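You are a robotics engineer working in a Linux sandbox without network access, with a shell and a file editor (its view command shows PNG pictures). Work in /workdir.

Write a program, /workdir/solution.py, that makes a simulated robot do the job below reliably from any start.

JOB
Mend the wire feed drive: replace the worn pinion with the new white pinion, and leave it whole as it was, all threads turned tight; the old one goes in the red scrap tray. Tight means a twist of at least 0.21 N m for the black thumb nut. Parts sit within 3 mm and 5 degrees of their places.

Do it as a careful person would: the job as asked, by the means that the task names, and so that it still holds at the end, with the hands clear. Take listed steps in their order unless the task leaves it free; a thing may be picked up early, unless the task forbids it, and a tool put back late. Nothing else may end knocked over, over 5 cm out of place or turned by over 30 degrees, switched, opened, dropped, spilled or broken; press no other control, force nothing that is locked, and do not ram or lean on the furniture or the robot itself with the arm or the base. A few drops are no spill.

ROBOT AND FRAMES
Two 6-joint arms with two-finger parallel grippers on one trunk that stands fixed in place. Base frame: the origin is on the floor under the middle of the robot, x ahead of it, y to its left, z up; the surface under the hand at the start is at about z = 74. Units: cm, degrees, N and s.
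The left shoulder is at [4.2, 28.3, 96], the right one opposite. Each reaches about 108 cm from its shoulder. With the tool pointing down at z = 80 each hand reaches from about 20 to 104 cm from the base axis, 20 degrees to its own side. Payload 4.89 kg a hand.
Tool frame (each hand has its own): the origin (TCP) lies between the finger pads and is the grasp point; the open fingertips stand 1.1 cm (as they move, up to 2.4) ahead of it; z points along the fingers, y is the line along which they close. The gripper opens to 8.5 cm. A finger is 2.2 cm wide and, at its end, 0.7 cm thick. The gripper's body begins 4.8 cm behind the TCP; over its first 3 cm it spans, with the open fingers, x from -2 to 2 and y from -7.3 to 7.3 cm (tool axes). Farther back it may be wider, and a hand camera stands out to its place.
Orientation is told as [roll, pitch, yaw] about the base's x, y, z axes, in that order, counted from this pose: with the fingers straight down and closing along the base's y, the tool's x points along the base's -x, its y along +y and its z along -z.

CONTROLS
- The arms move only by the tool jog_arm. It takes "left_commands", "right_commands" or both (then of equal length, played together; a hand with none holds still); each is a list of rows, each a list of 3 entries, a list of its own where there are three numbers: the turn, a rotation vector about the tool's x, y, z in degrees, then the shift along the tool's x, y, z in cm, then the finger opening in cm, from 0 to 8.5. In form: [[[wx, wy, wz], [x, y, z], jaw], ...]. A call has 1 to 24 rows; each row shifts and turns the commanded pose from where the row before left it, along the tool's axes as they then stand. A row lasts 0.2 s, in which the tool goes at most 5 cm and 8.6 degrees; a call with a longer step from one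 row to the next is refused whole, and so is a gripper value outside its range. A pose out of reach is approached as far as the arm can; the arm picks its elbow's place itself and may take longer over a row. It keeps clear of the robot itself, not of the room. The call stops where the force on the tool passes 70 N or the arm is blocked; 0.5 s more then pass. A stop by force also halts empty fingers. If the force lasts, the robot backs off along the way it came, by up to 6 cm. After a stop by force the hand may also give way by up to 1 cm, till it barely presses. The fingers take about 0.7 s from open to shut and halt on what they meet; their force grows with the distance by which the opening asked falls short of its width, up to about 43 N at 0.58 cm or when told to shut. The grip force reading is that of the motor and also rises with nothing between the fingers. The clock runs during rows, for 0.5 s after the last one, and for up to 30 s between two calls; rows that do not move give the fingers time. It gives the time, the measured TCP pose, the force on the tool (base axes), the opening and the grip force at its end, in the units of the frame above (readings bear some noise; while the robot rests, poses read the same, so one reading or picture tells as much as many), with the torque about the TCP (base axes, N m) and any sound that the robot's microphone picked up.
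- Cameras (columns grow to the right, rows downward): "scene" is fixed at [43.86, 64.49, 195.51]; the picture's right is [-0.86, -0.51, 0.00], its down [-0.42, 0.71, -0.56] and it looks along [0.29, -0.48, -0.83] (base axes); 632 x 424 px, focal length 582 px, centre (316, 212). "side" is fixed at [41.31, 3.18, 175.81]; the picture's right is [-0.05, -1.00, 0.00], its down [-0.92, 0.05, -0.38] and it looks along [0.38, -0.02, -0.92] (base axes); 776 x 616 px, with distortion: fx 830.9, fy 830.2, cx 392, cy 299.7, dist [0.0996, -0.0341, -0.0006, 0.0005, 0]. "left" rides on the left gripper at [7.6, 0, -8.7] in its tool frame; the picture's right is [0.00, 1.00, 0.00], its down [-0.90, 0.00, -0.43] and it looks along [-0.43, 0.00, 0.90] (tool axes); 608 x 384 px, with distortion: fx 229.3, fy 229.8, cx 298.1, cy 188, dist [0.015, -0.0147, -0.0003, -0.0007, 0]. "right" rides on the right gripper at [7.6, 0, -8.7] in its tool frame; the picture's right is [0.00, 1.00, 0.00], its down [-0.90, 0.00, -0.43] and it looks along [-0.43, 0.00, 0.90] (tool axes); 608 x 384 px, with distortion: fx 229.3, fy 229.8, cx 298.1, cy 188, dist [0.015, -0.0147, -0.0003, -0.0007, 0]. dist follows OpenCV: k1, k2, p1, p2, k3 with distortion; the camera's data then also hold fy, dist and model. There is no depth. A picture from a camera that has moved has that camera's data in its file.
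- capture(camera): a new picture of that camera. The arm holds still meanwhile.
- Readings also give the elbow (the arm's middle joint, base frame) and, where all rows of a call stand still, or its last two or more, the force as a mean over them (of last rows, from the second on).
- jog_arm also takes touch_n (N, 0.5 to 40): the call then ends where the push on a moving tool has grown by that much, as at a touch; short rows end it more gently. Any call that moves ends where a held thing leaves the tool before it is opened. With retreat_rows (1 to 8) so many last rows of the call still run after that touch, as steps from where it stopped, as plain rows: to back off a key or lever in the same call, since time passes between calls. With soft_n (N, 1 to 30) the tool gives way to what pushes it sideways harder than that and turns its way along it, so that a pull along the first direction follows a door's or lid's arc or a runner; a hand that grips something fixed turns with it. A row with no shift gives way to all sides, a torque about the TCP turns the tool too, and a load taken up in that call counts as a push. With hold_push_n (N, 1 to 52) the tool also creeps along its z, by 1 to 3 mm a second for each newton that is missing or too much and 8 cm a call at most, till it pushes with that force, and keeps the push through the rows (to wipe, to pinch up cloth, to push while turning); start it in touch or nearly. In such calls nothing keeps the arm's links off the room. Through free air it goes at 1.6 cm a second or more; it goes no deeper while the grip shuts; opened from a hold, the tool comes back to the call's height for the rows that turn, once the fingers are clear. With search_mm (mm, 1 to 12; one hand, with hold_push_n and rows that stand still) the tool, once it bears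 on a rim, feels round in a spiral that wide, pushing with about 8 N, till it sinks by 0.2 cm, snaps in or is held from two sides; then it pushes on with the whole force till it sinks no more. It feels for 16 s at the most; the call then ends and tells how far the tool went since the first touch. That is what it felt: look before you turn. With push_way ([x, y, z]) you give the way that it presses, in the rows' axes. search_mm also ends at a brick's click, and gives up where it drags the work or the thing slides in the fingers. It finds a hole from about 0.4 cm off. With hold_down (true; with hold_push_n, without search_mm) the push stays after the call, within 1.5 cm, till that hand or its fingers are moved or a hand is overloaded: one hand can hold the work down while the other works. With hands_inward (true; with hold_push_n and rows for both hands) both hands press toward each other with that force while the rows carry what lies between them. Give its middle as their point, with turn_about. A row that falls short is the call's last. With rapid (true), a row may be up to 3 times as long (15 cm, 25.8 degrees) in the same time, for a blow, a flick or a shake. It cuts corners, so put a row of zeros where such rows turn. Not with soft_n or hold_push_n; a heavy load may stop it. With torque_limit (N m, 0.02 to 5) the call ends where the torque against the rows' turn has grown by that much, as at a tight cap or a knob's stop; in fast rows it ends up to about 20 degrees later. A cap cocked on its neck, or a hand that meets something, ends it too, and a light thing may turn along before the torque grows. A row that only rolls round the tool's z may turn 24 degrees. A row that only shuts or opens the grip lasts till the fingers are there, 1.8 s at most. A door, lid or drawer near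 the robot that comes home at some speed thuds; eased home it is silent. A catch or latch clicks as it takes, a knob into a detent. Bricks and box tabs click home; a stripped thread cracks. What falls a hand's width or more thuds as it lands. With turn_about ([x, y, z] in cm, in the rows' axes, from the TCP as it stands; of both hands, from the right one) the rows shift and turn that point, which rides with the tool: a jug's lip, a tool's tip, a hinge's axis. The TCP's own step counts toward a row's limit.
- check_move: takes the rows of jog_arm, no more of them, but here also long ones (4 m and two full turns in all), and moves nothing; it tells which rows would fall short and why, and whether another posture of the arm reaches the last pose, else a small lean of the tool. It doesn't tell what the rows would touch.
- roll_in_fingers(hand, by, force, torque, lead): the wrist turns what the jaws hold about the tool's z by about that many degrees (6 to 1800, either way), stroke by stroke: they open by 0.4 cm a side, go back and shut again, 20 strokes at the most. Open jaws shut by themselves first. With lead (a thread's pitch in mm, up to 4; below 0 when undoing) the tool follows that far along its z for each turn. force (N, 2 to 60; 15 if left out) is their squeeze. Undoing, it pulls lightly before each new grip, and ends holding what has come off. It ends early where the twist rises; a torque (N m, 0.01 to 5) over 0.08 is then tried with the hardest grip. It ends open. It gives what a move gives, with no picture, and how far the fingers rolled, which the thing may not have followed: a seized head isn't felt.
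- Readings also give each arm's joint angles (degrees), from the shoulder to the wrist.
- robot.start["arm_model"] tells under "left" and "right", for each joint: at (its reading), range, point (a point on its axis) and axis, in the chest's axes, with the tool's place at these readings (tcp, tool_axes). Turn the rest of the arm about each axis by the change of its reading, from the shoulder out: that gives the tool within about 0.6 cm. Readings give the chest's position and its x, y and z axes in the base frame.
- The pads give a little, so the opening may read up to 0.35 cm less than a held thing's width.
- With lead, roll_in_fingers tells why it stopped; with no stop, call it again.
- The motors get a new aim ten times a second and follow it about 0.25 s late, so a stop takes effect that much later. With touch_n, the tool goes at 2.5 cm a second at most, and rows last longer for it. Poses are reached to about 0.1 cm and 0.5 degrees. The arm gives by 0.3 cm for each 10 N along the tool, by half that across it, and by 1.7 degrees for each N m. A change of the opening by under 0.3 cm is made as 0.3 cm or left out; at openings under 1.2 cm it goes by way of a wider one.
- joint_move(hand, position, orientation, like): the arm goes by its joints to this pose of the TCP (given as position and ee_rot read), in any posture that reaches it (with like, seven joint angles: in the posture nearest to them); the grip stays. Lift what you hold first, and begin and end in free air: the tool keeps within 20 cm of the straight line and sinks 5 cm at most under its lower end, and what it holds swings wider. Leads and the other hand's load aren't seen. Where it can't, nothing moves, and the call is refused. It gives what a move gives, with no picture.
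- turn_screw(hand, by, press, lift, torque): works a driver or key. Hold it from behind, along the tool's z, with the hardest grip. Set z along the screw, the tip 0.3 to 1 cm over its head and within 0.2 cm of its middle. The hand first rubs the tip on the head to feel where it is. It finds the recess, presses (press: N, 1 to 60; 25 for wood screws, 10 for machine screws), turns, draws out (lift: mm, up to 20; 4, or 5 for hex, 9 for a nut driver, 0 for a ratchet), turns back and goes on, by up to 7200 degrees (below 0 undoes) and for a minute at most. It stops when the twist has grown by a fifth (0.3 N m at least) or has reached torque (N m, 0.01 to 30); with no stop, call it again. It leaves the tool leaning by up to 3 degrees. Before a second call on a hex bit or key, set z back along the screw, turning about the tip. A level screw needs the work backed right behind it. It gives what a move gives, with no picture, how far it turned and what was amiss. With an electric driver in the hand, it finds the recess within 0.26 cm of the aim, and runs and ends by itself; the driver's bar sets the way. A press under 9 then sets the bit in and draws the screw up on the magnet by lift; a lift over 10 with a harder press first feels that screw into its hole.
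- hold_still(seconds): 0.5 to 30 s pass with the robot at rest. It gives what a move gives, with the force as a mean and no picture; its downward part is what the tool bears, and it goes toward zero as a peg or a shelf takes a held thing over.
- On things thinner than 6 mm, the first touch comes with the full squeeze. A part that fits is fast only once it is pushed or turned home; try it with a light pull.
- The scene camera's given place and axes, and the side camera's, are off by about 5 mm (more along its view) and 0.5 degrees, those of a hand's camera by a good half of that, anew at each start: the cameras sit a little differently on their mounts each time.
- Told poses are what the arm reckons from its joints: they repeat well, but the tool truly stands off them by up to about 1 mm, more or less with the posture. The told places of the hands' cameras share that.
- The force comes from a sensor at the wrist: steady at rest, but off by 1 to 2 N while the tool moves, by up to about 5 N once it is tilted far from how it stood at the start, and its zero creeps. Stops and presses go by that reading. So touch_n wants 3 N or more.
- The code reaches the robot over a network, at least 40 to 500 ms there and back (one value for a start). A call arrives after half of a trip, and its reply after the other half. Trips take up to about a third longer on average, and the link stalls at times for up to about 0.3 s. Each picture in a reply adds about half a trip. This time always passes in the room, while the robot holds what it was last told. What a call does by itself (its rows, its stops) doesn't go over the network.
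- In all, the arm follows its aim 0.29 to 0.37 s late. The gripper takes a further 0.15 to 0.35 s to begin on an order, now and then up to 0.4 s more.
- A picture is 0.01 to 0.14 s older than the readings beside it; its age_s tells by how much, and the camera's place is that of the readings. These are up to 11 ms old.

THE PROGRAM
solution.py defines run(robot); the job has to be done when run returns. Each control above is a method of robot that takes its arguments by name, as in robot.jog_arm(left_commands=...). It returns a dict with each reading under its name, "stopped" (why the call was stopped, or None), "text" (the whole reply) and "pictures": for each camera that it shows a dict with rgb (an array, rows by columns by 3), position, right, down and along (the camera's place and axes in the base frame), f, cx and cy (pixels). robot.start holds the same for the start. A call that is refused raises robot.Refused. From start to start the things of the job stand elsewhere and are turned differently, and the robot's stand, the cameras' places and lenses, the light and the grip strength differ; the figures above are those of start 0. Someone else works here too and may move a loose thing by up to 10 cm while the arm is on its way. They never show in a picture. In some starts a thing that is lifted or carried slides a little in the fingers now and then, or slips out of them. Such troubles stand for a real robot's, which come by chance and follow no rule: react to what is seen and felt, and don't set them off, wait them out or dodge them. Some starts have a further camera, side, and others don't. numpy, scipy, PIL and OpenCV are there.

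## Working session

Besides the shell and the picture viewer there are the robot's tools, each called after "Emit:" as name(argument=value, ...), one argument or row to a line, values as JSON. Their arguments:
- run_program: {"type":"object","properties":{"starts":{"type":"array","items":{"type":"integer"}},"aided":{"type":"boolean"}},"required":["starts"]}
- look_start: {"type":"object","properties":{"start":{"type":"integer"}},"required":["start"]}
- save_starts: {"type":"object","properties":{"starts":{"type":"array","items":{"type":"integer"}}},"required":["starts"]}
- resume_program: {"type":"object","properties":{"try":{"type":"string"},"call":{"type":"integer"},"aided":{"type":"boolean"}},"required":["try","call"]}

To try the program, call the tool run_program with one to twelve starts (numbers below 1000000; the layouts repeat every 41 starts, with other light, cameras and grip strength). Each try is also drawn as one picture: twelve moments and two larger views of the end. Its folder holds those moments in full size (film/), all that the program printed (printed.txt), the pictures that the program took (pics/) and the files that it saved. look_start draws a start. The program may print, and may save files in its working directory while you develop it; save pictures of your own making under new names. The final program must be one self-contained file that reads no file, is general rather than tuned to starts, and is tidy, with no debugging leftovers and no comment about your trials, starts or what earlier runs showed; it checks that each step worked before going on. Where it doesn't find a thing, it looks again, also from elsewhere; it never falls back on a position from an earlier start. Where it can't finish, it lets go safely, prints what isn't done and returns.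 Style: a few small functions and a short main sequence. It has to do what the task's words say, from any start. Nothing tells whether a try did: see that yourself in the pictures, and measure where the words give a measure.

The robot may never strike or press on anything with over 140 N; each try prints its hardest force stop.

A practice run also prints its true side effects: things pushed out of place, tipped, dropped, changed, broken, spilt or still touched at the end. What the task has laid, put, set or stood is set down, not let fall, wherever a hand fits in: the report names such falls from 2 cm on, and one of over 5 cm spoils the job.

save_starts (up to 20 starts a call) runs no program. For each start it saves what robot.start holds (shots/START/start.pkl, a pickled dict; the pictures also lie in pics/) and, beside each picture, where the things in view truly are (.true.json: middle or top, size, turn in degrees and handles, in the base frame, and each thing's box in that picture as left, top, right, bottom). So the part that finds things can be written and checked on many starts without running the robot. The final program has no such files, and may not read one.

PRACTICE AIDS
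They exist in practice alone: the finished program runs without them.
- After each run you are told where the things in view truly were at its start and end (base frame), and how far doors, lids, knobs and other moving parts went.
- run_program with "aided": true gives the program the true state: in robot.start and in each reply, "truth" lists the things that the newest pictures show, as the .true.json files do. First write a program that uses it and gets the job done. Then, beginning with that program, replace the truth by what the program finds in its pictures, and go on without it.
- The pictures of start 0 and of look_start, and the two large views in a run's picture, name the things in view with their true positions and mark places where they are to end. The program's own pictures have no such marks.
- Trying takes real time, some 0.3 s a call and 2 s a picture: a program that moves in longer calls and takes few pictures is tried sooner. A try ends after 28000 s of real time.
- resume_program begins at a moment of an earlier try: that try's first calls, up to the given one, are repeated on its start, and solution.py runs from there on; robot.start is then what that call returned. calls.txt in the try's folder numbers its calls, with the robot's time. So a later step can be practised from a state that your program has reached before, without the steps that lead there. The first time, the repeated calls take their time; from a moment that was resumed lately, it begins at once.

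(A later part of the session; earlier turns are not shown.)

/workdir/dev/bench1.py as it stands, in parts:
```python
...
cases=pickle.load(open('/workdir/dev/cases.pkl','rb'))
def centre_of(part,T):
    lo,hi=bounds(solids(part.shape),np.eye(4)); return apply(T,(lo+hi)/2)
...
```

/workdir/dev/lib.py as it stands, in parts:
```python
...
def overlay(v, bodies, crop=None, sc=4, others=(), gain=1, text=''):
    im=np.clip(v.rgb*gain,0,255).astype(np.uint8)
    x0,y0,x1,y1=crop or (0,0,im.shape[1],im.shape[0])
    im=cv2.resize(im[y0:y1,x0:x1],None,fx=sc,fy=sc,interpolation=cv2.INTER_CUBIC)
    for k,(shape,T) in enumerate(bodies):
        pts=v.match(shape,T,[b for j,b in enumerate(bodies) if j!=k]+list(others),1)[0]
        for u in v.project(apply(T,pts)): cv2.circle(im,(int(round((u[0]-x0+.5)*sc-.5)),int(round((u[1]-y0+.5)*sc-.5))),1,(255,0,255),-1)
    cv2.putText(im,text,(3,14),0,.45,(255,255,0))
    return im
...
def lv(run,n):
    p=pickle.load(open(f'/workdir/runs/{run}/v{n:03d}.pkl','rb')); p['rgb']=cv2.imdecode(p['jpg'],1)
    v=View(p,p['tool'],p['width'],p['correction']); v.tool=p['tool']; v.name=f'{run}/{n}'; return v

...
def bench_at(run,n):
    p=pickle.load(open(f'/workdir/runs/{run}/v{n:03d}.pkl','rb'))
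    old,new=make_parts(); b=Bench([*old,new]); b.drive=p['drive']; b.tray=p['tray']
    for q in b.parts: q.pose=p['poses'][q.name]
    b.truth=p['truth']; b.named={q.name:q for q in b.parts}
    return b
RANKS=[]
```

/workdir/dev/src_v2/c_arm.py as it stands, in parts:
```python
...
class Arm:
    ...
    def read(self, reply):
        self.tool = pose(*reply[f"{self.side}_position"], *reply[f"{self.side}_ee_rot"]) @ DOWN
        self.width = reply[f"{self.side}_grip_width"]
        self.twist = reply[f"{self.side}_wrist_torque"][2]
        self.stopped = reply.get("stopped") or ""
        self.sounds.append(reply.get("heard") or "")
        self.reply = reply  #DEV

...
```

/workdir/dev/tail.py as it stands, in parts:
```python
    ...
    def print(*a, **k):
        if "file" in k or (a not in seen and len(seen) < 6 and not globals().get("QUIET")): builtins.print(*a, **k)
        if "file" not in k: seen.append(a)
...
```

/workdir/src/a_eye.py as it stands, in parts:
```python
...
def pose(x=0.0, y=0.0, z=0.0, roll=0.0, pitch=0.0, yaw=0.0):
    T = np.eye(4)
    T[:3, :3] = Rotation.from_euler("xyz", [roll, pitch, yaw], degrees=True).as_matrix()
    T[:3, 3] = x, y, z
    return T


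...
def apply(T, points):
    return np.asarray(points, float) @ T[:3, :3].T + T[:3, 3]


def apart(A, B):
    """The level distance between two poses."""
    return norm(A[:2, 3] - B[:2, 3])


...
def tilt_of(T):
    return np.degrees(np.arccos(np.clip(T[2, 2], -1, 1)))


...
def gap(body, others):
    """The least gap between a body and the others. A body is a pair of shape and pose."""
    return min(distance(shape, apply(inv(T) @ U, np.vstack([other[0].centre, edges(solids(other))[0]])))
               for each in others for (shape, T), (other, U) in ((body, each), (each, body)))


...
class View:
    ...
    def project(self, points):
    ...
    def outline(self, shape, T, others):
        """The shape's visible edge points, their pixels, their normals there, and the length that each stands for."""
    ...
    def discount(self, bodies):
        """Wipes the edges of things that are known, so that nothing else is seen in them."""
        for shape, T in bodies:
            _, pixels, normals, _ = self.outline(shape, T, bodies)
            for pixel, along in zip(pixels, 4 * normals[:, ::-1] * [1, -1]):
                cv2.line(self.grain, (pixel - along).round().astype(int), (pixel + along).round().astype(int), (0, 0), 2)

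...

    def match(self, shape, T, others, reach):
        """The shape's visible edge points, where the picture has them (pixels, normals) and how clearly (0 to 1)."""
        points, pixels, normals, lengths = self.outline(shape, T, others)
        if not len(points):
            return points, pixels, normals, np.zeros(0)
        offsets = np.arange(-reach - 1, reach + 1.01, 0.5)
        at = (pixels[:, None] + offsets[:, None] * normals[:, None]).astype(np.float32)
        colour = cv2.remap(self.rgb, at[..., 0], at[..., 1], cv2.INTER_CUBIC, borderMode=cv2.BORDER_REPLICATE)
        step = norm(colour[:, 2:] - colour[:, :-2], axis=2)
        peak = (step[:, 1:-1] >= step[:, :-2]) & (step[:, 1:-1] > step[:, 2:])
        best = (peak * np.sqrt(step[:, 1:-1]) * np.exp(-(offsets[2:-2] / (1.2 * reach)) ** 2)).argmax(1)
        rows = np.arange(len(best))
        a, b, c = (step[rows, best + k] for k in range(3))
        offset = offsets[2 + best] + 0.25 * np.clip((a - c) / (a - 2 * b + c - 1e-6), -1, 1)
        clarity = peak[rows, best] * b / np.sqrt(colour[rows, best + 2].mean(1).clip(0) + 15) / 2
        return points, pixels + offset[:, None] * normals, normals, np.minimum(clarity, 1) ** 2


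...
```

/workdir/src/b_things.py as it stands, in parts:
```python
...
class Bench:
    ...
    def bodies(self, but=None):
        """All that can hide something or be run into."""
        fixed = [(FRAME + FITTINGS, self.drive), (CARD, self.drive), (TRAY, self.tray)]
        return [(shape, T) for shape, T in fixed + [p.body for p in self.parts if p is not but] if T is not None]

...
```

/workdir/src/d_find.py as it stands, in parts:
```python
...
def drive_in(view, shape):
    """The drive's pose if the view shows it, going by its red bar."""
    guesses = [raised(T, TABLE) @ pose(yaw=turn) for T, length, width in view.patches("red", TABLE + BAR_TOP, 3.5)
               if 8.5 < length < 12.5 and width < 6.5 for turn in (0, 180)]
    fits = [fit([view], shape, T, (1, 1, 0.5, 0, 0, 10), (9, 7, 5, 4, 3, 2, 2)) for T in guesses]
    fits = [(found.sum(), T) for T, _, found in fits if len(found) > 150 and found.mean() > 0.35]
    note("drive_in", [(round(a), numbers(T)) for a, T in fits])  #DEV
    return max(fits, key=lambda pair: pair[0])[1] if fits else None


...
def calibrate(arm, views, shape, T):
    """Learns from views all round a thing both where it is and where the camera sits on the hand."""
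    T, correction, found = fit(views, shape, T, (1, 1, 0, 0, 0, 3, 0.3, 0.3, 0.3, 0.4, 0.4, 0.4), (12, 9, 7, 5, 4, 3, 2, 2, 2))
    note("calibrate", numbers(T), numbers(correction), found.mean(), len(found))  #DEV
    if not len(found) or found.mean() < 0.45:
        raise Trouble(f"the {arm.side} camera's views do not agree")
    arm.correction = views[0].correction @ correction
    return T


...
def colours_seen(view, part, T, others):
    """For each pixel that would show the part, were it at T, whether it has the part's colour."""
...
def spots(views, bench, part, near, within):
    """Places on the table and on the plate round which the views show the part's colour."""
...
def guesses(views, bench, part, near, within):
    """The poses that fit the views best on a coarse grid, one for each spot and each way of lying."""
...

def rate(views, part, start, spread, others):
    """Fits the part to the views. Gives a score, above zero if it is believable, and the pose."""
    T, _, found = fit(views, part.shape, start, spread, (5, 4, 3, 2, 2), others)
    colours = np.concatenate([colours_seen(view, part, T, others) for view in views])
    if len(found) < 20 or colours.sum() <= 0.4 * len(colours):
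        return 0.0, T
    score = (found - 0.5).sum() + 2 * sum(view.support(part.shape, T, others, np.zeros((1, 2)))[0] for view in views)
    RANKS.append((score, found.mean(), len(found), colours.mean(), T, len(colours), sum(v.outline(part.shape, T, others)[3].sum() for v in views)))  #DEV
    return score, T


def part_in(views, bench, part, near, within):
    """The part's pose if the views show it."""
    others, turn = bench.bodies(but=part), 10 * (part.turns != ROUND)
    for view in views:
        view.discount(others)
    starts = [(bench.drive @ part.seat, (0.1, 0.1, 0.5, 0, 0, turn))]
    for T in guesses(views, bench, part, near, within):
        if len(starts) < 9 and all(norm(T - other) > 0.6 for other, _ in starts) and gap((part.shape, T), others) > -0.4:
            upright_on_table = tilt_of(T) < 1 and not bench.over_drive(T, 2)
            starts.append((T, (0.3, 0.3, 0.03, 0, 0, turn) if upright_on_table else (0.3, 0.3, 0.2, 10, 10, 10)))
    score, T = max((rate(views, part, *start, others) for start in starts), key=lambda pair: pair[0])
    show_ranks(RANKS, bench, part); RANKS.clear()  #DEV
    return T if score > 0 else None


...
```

View /workdir/v/a.png

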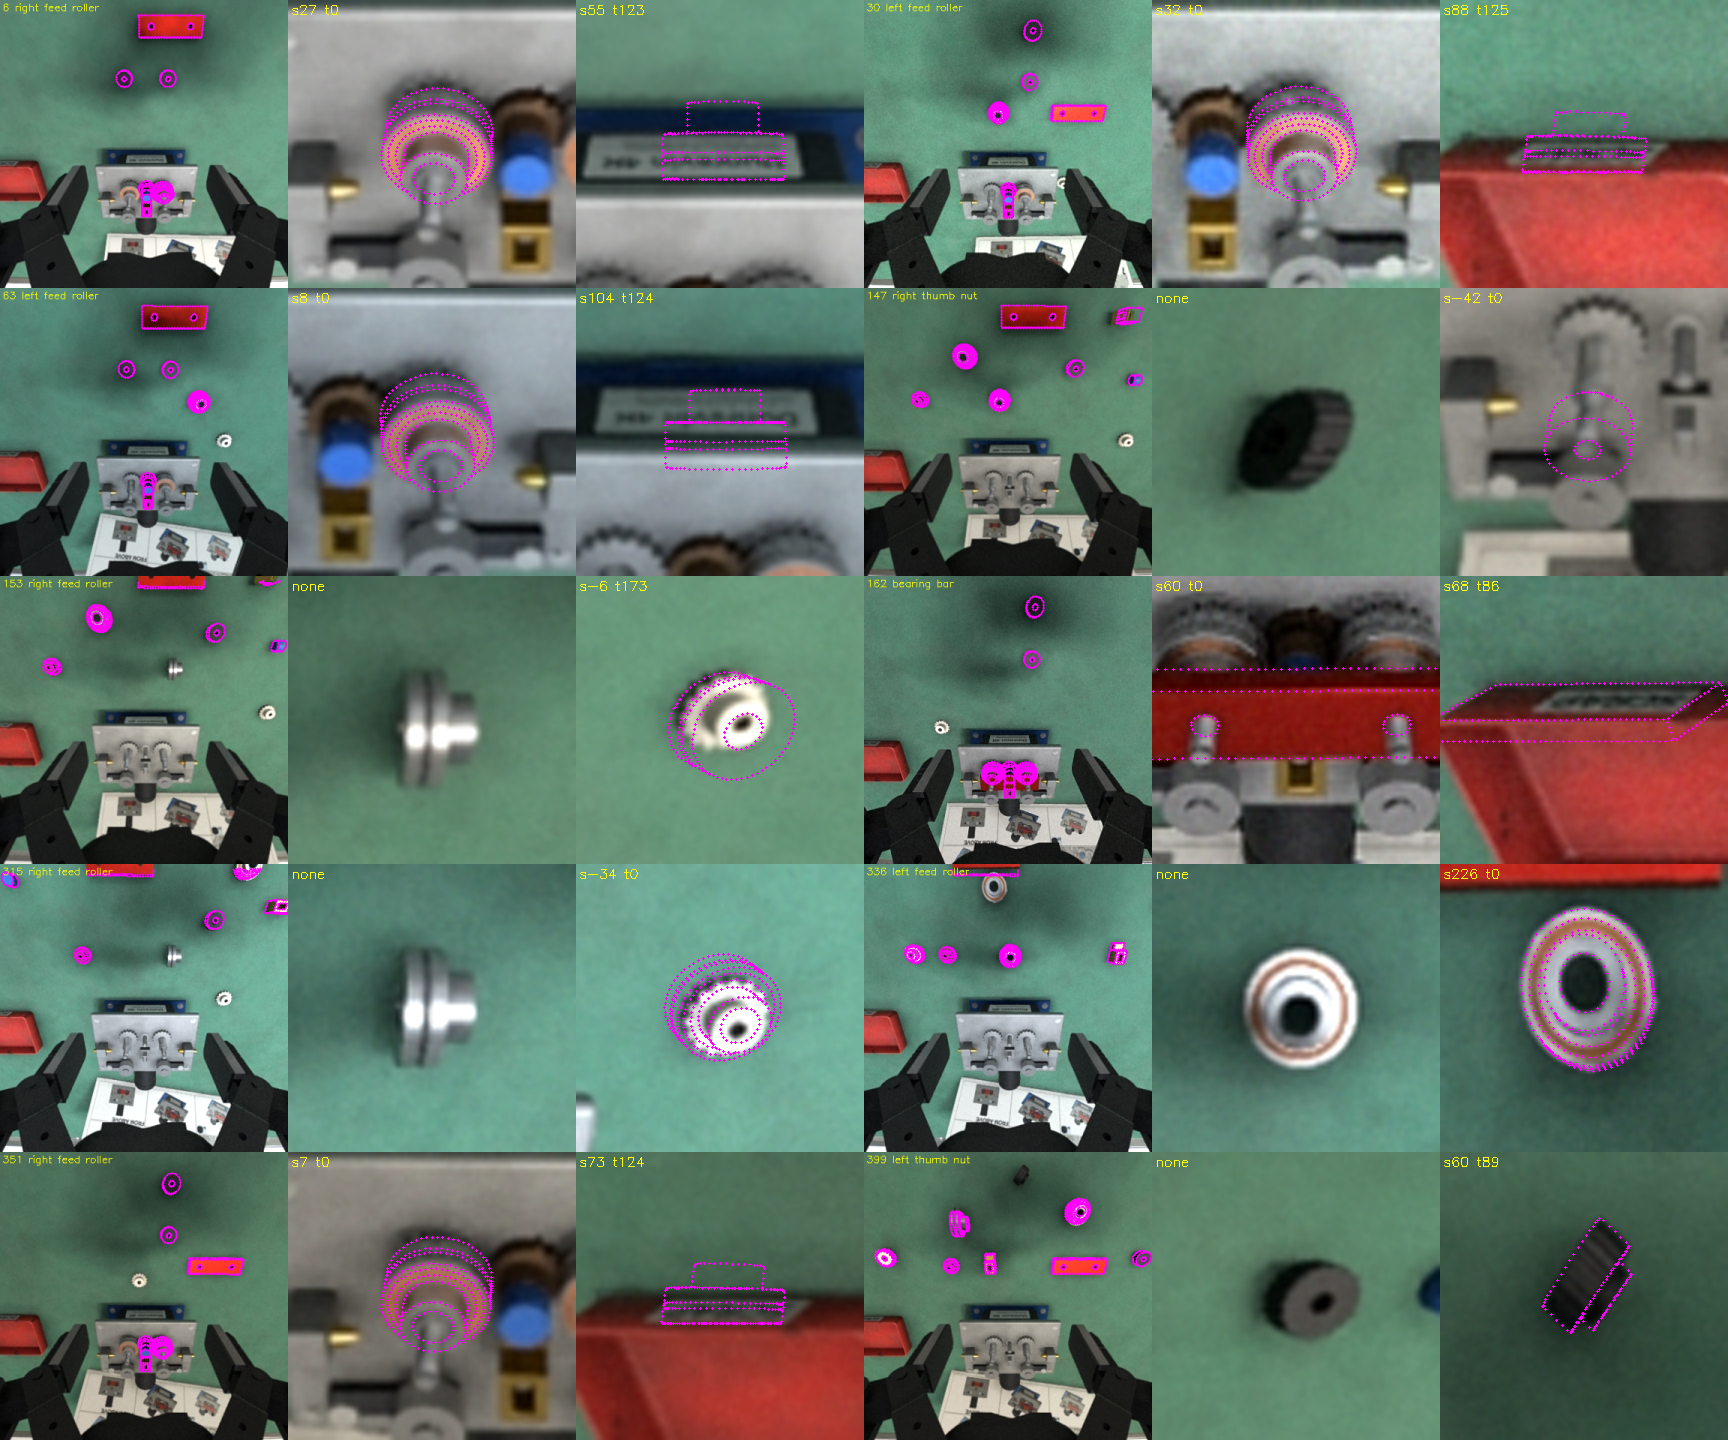

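```bash
cd /workdir; python - <<'EOF'
s=open('src/a_eye.py').read()
old=s[s.index('    def match(self'):]
new='''    def match(self, pixels, normals, reach):
        """Where the picture has an edge along each normal, in pixels from the given one, and how clearly (0 to 1)."""
        offsets = np.arange(-reach - 1, reach + 1.01, 0.5)
        at = (pixels[:, None] + offsets[:, None] * normals[:, None]).astype(np.float32)
        colour = cv2.remap(self.rgb, at, None, cv2.INTER_CUBIC, borderMode=cv2.BORDER_REPLICATE)
        step = norm(colour[:, 2:] - colour[:, :-2], axis=2)
        peak = (step[:, 1:-1] >= step[:, :-2]) & (step[:, 1:-1] > step[:, 2:])
        best = (peak * np.sqrt(step[:, 1:-1]) * np.exp(-(offsets[2:-2] / (1.2 * reach)) ** 2)).argmax(1)
        rows = np.arange(len(best))
        a, b, c = (step[rows, best + k] for k in range(3))
        clarity = peak[rows, best] * b / np.sqrt(colour[rows, best + 2].mean(1).clip(0) + 15) / 2
        return offsets[2 + best] + 0.25 * np.clip((a - c) / (a - 2 * b + c - 1e-6), -1, 1), np.minimum(clarity, 1) ** 2


def fit(views, shape, start, spread, reaches, others=()):
    """Fits a shape's edges to the views; gives its pose, the camera's correction, and the length found and sought.

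    spread tells how far off the start may be: six numbers for the pose (base axes), then six for the camera.
    reaches tells, round by round, how many pixels far an edge is looked for.
    """
    spread = np.r_[spread, np.zeros(12 - len(spread))]
    free, x = np.flatnonzero(spread), np.zeros(12)
    pivot = pose(*apply(start, shape[0].centre))

    def moved(x):
        return pivot @ pose(*x[:6]) @ inv(pivot) @ start

    def placed(view, x):
        return view.camera @ inv(view.camera @ pose(*x[6:])) @ moved(x)

    for reach in reaches:
        normal, pull = np.diag(spread[free] ** -2.0), -x[free] / spread[free] ** 2
        found = sought = 0.0
        for view in views:
            points, pixels, normals, lengths = view.outline(shape, placed(view, x), others)
            if len(points):
                miss, clarity = view.match(pixels, normals, reach)
                nudged = [view.project(apply(placed(view, x + 1e-4 * np.eye(12)[k]), points)) for k in free]
                slopes = ((nudged - pixels) * normals).sum(2) / 1e-4
                weight = 2 * lengths * clarity / (1 + (miss / (0.35 * reach)) ** 2) / reach ** 2
                normal, pull = normal + (slopes * weight) @ slopes.T, pull + slopes @ (weight * miss)
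                found, sought = found + lengths @ (clarity * np.exp(-(miss / 1.2) ** 2)), sought + lengths.sum()
        x[free] += np.linalg.solve(normal, pull)
    return moved(x), pose(*x[6:]), found, sought

'''
s=s.replace(old,new)
open('src/a_eye.py','w').write(s)
s=open('src/d_find.py').read()
s=s.replace("fits = [(found.sum(), T) for T, _, found in fits if len(found) > 150 and found.mean() > 0.35]","fits = [(found, T) for T, _, found, sought in fits if found > max(0.35 * sought, 25)]")
s=s.replace("T, correction, found = fit(views, shape, T, (1, 1, 0, 0, 0, 3, 0.3, 0.3, 0.3, 0.4, 0.4, 0.4), (12, 9, 7, 5, 4, 3, 2, 2, 2))","spread = (1, 1, 0, 0, 0, 3, 0.3, 0.3, 0.3, 0.4, 0.4, 0.4)\n    T, correction, found, sought = fit(views, shape, T, spread, (12, 9, 7, 5, 4, 3, 2, 2, 2))")
s=s.replace("found.mean(), len(found))  #DEV\n    if not len(found) or found.mean() < 0.45:","found, sought)  #DEV\n    if found <= 0.45 * sought:")
old=s[s.index('def rate('):s.index('def part_in(')]
new='''def rate(views, part, start, spread, others):
    """Fits the part to the views. Gives a score, above zero if it is believable, and the pose."""
    T, _, found, sought = fit(views, part.shape, start, spread, (5, 4, 3, 2, 2), others)
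    colours = np.concatenate([colours_seen(view, part, T, others) for view in views])
    support = sum(view.support(part.shape, T, others, np.zeros((1, 2)))[0] for view in views)
    if sought and len(colours): RANKS.append((found - 0.5 * sought + support, found / sought, support, colours.mean(), T, len(colours), sought))  #DEV
    return (found - 0.5 * sought + support) * (sought > 10 and colours.sum() > 0.4 * len(colours)), T


'''
s=s.replace(old,new)
open('src/d_find.py','w').write(s)
s=open('dev/lib.py').read()
s=s.replace("v.match(shape,T,[b for j,b in enumerate(bodies) if j!=k]+list(others),1)[0]","v.outline(shape,T,[b for j,b in enumerate(bodies) if j!=k]+list(others))[0]")
open('dev/lib.py','w').write(s)
EOF
cd dev; cat > t12.py <<'EOF'
from bench1 import *
for k in map(int,sys.argv[1].split(',')):
    run,n,name,pair,t=cases[k]; b=bench_at(run,n); p=b.named[name]
    views=[lv(run,n-1),lv(run,n)] if pair else [lv(run,n)]
    near=(views[0].tool+views[-1].tool)/2; w=9 if pair else 60
    S=list(spots(views,b,p,near,w)); print(k,name,len(S),'spots; nearest',sorted(round(apart(s,pose(*t['centre'])),1) for s in S)[:4])
    for v in views: v.discount(b.bodies(p))
    G=guesses(views,b,p,near,w)
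    for i,T in enumerate(G):
        e=norm(centre_of(p,T)-t['centre'])
        if i<3 or e<1: 
            RANKS.clear(); s,U=rate(views,p,T,(0.3, 0.3, 0.2, 10, 10, 10),b.bodies(p))
            print('  ',i,'e%.2f t%.0f'%(e,tilt_of(T)),'gap %.2f'%gap((p.shape,T),b.bodies(p)),'sup %.1f'%sum(v.support(p.shape,T,[],np.zeros((1,2)))[0] for v in views),'->',[np.round(x,2) for x in RANKS[0][:4]] if RANKS else None,'t%.0f e%.2f'%(tilt_of(U),norm(centre_of(p,U)-t['centre'])))
EOF
python t12.py 147,153,315,255
```

```text
147 right thumb nut 65 spots; nearest [np.float64(0.4), np.float64(9.4), np.float64(12.4), np.float64(21.4)]
   0 e0.23 t90 gap 8.39 sup 16.9 -> [np.float64(33.13), np.float64(0.85), np.float64(19.82), np.float64(0.34)] t93 e0.19
   1 e24.05 t180 gap 11.32 sup 11.5 -> [np.float64(18.72), np.float64(0.73), np.float64(12.17), np.float64(0.16)] t179 e23.99
   2 e0.47 t0 gap 8.01 sup 10.8 -> [np.float64(16.61), np.float64(0.61), np.float64(12.3), np.float64(0.33)] t5 e0.49
   3 e0.76 t180 gap 8.61 sup 10.4 -> [np.float64(16.46), np.float64(0.6), np.float64(11.48), np.float64(0.34)] t177 e0.75
153 right feed roller 108 spots; nearest [np.float64(1.0), np.float64(2.0), np.float64(3.0), np.float64(10.0)]
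   0 e22.31 t0 gap 10.09 sup 12.7 -> [np.float64(6.62), np.float64(0.41), np.float64(11.86), np.float64(0.59)] t6 e22.37
   1 e22.21 t0 gap 10.26 sup 12.8 -> [np.float64(7.21), np.float64(0.41), np.float64(12.07), np.float64(0.6)] t4 e22.30
   2 e21.76 t0 gap 10.02 sup 10.3 -> [np.float64(3.41), np.float64(0.36), np.float64(10.81), np.float64(0.59)] t7 e21.85
   49 e0.09 t90 gap 5.96 sup 2.5 -> [np.float64(9.42), np.float64(0.67), np.float64(2.68), np.float64(0.74)] t89 e0.14
   55 e0.09 t90 gap 5.96 sup 2.5 -> [np.float64(9.42), np.float64(0.67), np.float64(2.68), np.float64(0.74)] t89 e0.14
   209 e0.77 t180 gap 5.97 sup -2.3 -> [np.float64(-7.95), np.float64(0.32), np.float64(-1.52), np.float64(0.53)] t178 e0.84
   231 e0.77 t180 gap 5.97 sup -2.3 -> [np.float64(-7.95), np.float64(0.32), np.float64(-1.52), np.float64(0.53)] t178 e0.84
315 right feed roller 84 spots; nearest [np.float64(1.2), np.float64(1.8), np.float64(3.0), np.float64(7.5)]
   0 e13.86 t0 gap 4.67 sup 10.4 -> [np.float64(3.67), np.float64(0.38), np.float64(9.7), np.float64(0.57)] t6 e13.85
   1 e41.59 t128 gap 20.47 sup 9.9 -> [np.float64(12.21), np.float64(0.52), np.float64(11.53), np.float64(0.32)] t120 e41.56
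   2 e13.74 t0 gap 4.71 sup 8.0 -> [np.float64(2.93), np.float64(0.39), np.float64(8.71), np.float64(0.56)] t5 e13.83
   25 e0.20 t90 gap 5.86 sup 3.7 -> [np.float64(13.51), np.float64(0.71), np.float64(5.25), np.float64(0.8)] t85 e0.17
   35 e0.20 t90 gap 5.86 sup 3.7 -> [np.float64(13.51), np.float64(0.71), np.float64(5.25), np.float64(0.8)] t85 e0.17
   112 e0.84 t180 gap 5.87 sup -0.6 -> [np.float64(-3.17), np.float64(0.42), np.float64(-0.08), np.float64(0.53)] t178 e0.89
   149 e0.67 t128 gap 6.04 sup -1.6 -> [np.float64(-5.75), np.float64(0.43), np.float64(-2.03), np.float64(0.56)] t126 e0.74
   177 e0.52 t128 gap 5.71 sup -2.2 -> [np.float64(-4.46), np.float64(0.46), np.float64(-2.36), np.float64(0.6)] t126 e0.57
255 left feed roller 19 spots; nearest [np.float64(1.2), np.float64(2.0), np.float64(2.7), np.float64(3.1)]
   0 e0.29 t90 gap -0.02 sup 1.9 -> [np.float64(-4.61), np.float64(0.43), np.float64(9.77), np.float64(0.96)] t90 e0.39
   1 e0.18 t128 gap -0.02 sup 5.9 -> [np.float64(-6.02), np.float64(0.43), np.float64(7.33), np.float64(0.96)] t128 e0.18
   2 e6.65 t128 gap -0.60 sup 0.3 -> [np.float64(-20.94), np.float64(0.33), np.float64(-0.84), np.float64(0.99)] t130 e6.72
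   6 e0.18 t128 gap -0.02 sup 1.2 -> [np.float64(-7.56), np.float64(0.41), np.float64(9.35), np.float64(0.96)] t125 e0.24
   8 e0.29 t90 gap -0.02 sup 1.6 -> [np.float64(-3.56), np.float64(0.43), np.float64(9.58), np.float64(0.96)] t89 e0.37
   10 e0.75 t90 gap -0.25 sup -5.5 -> [np.float64(-11.04), np.float64(0.42), np.float64(3.31), np.float64(0.98)] t93 e0.71
   21 e0.91 t180 gap -0.02 sup -5.9 -> [np.float64(-22.44), np.float64(0.38), np.float64(-4.25), np.float64(0.97)] t178 e0.89
   27 e0.90 t90 gap -0.35 sup -9.5 -> [np.float64(-13.91), np.float64(0.41), np.float64(1.25), np.float64(0.98)] t93 e0.78
   36 e0.84 t128 gap -0.02 sup -8.9 -> [np.float64(-32.98), np.float64(0.35), np.float64(-4.82), np.float64(0.99)] t128 e0.77
   55 e0.99 t0 gap -0.02 sup -20.2 -> [np.float64(-71.16), np.float64(0.32), np.float64(-20.18), np.float64(0.96)] t2 e1.04
   63 e0.71 t0 gap -0.09 sup -27.4 -> [np.float64(-79.65), np.float64(0.32), np.float64(-27.76), np.float64(0.96)] t2 e0.75
   74 e0.71 t0 gap -0.62 sup -42.4 -> [np.float64(-88.06), np.float64(0.33), np.float64(-40.7), np.float64(0.97)] t4 e0.76
```

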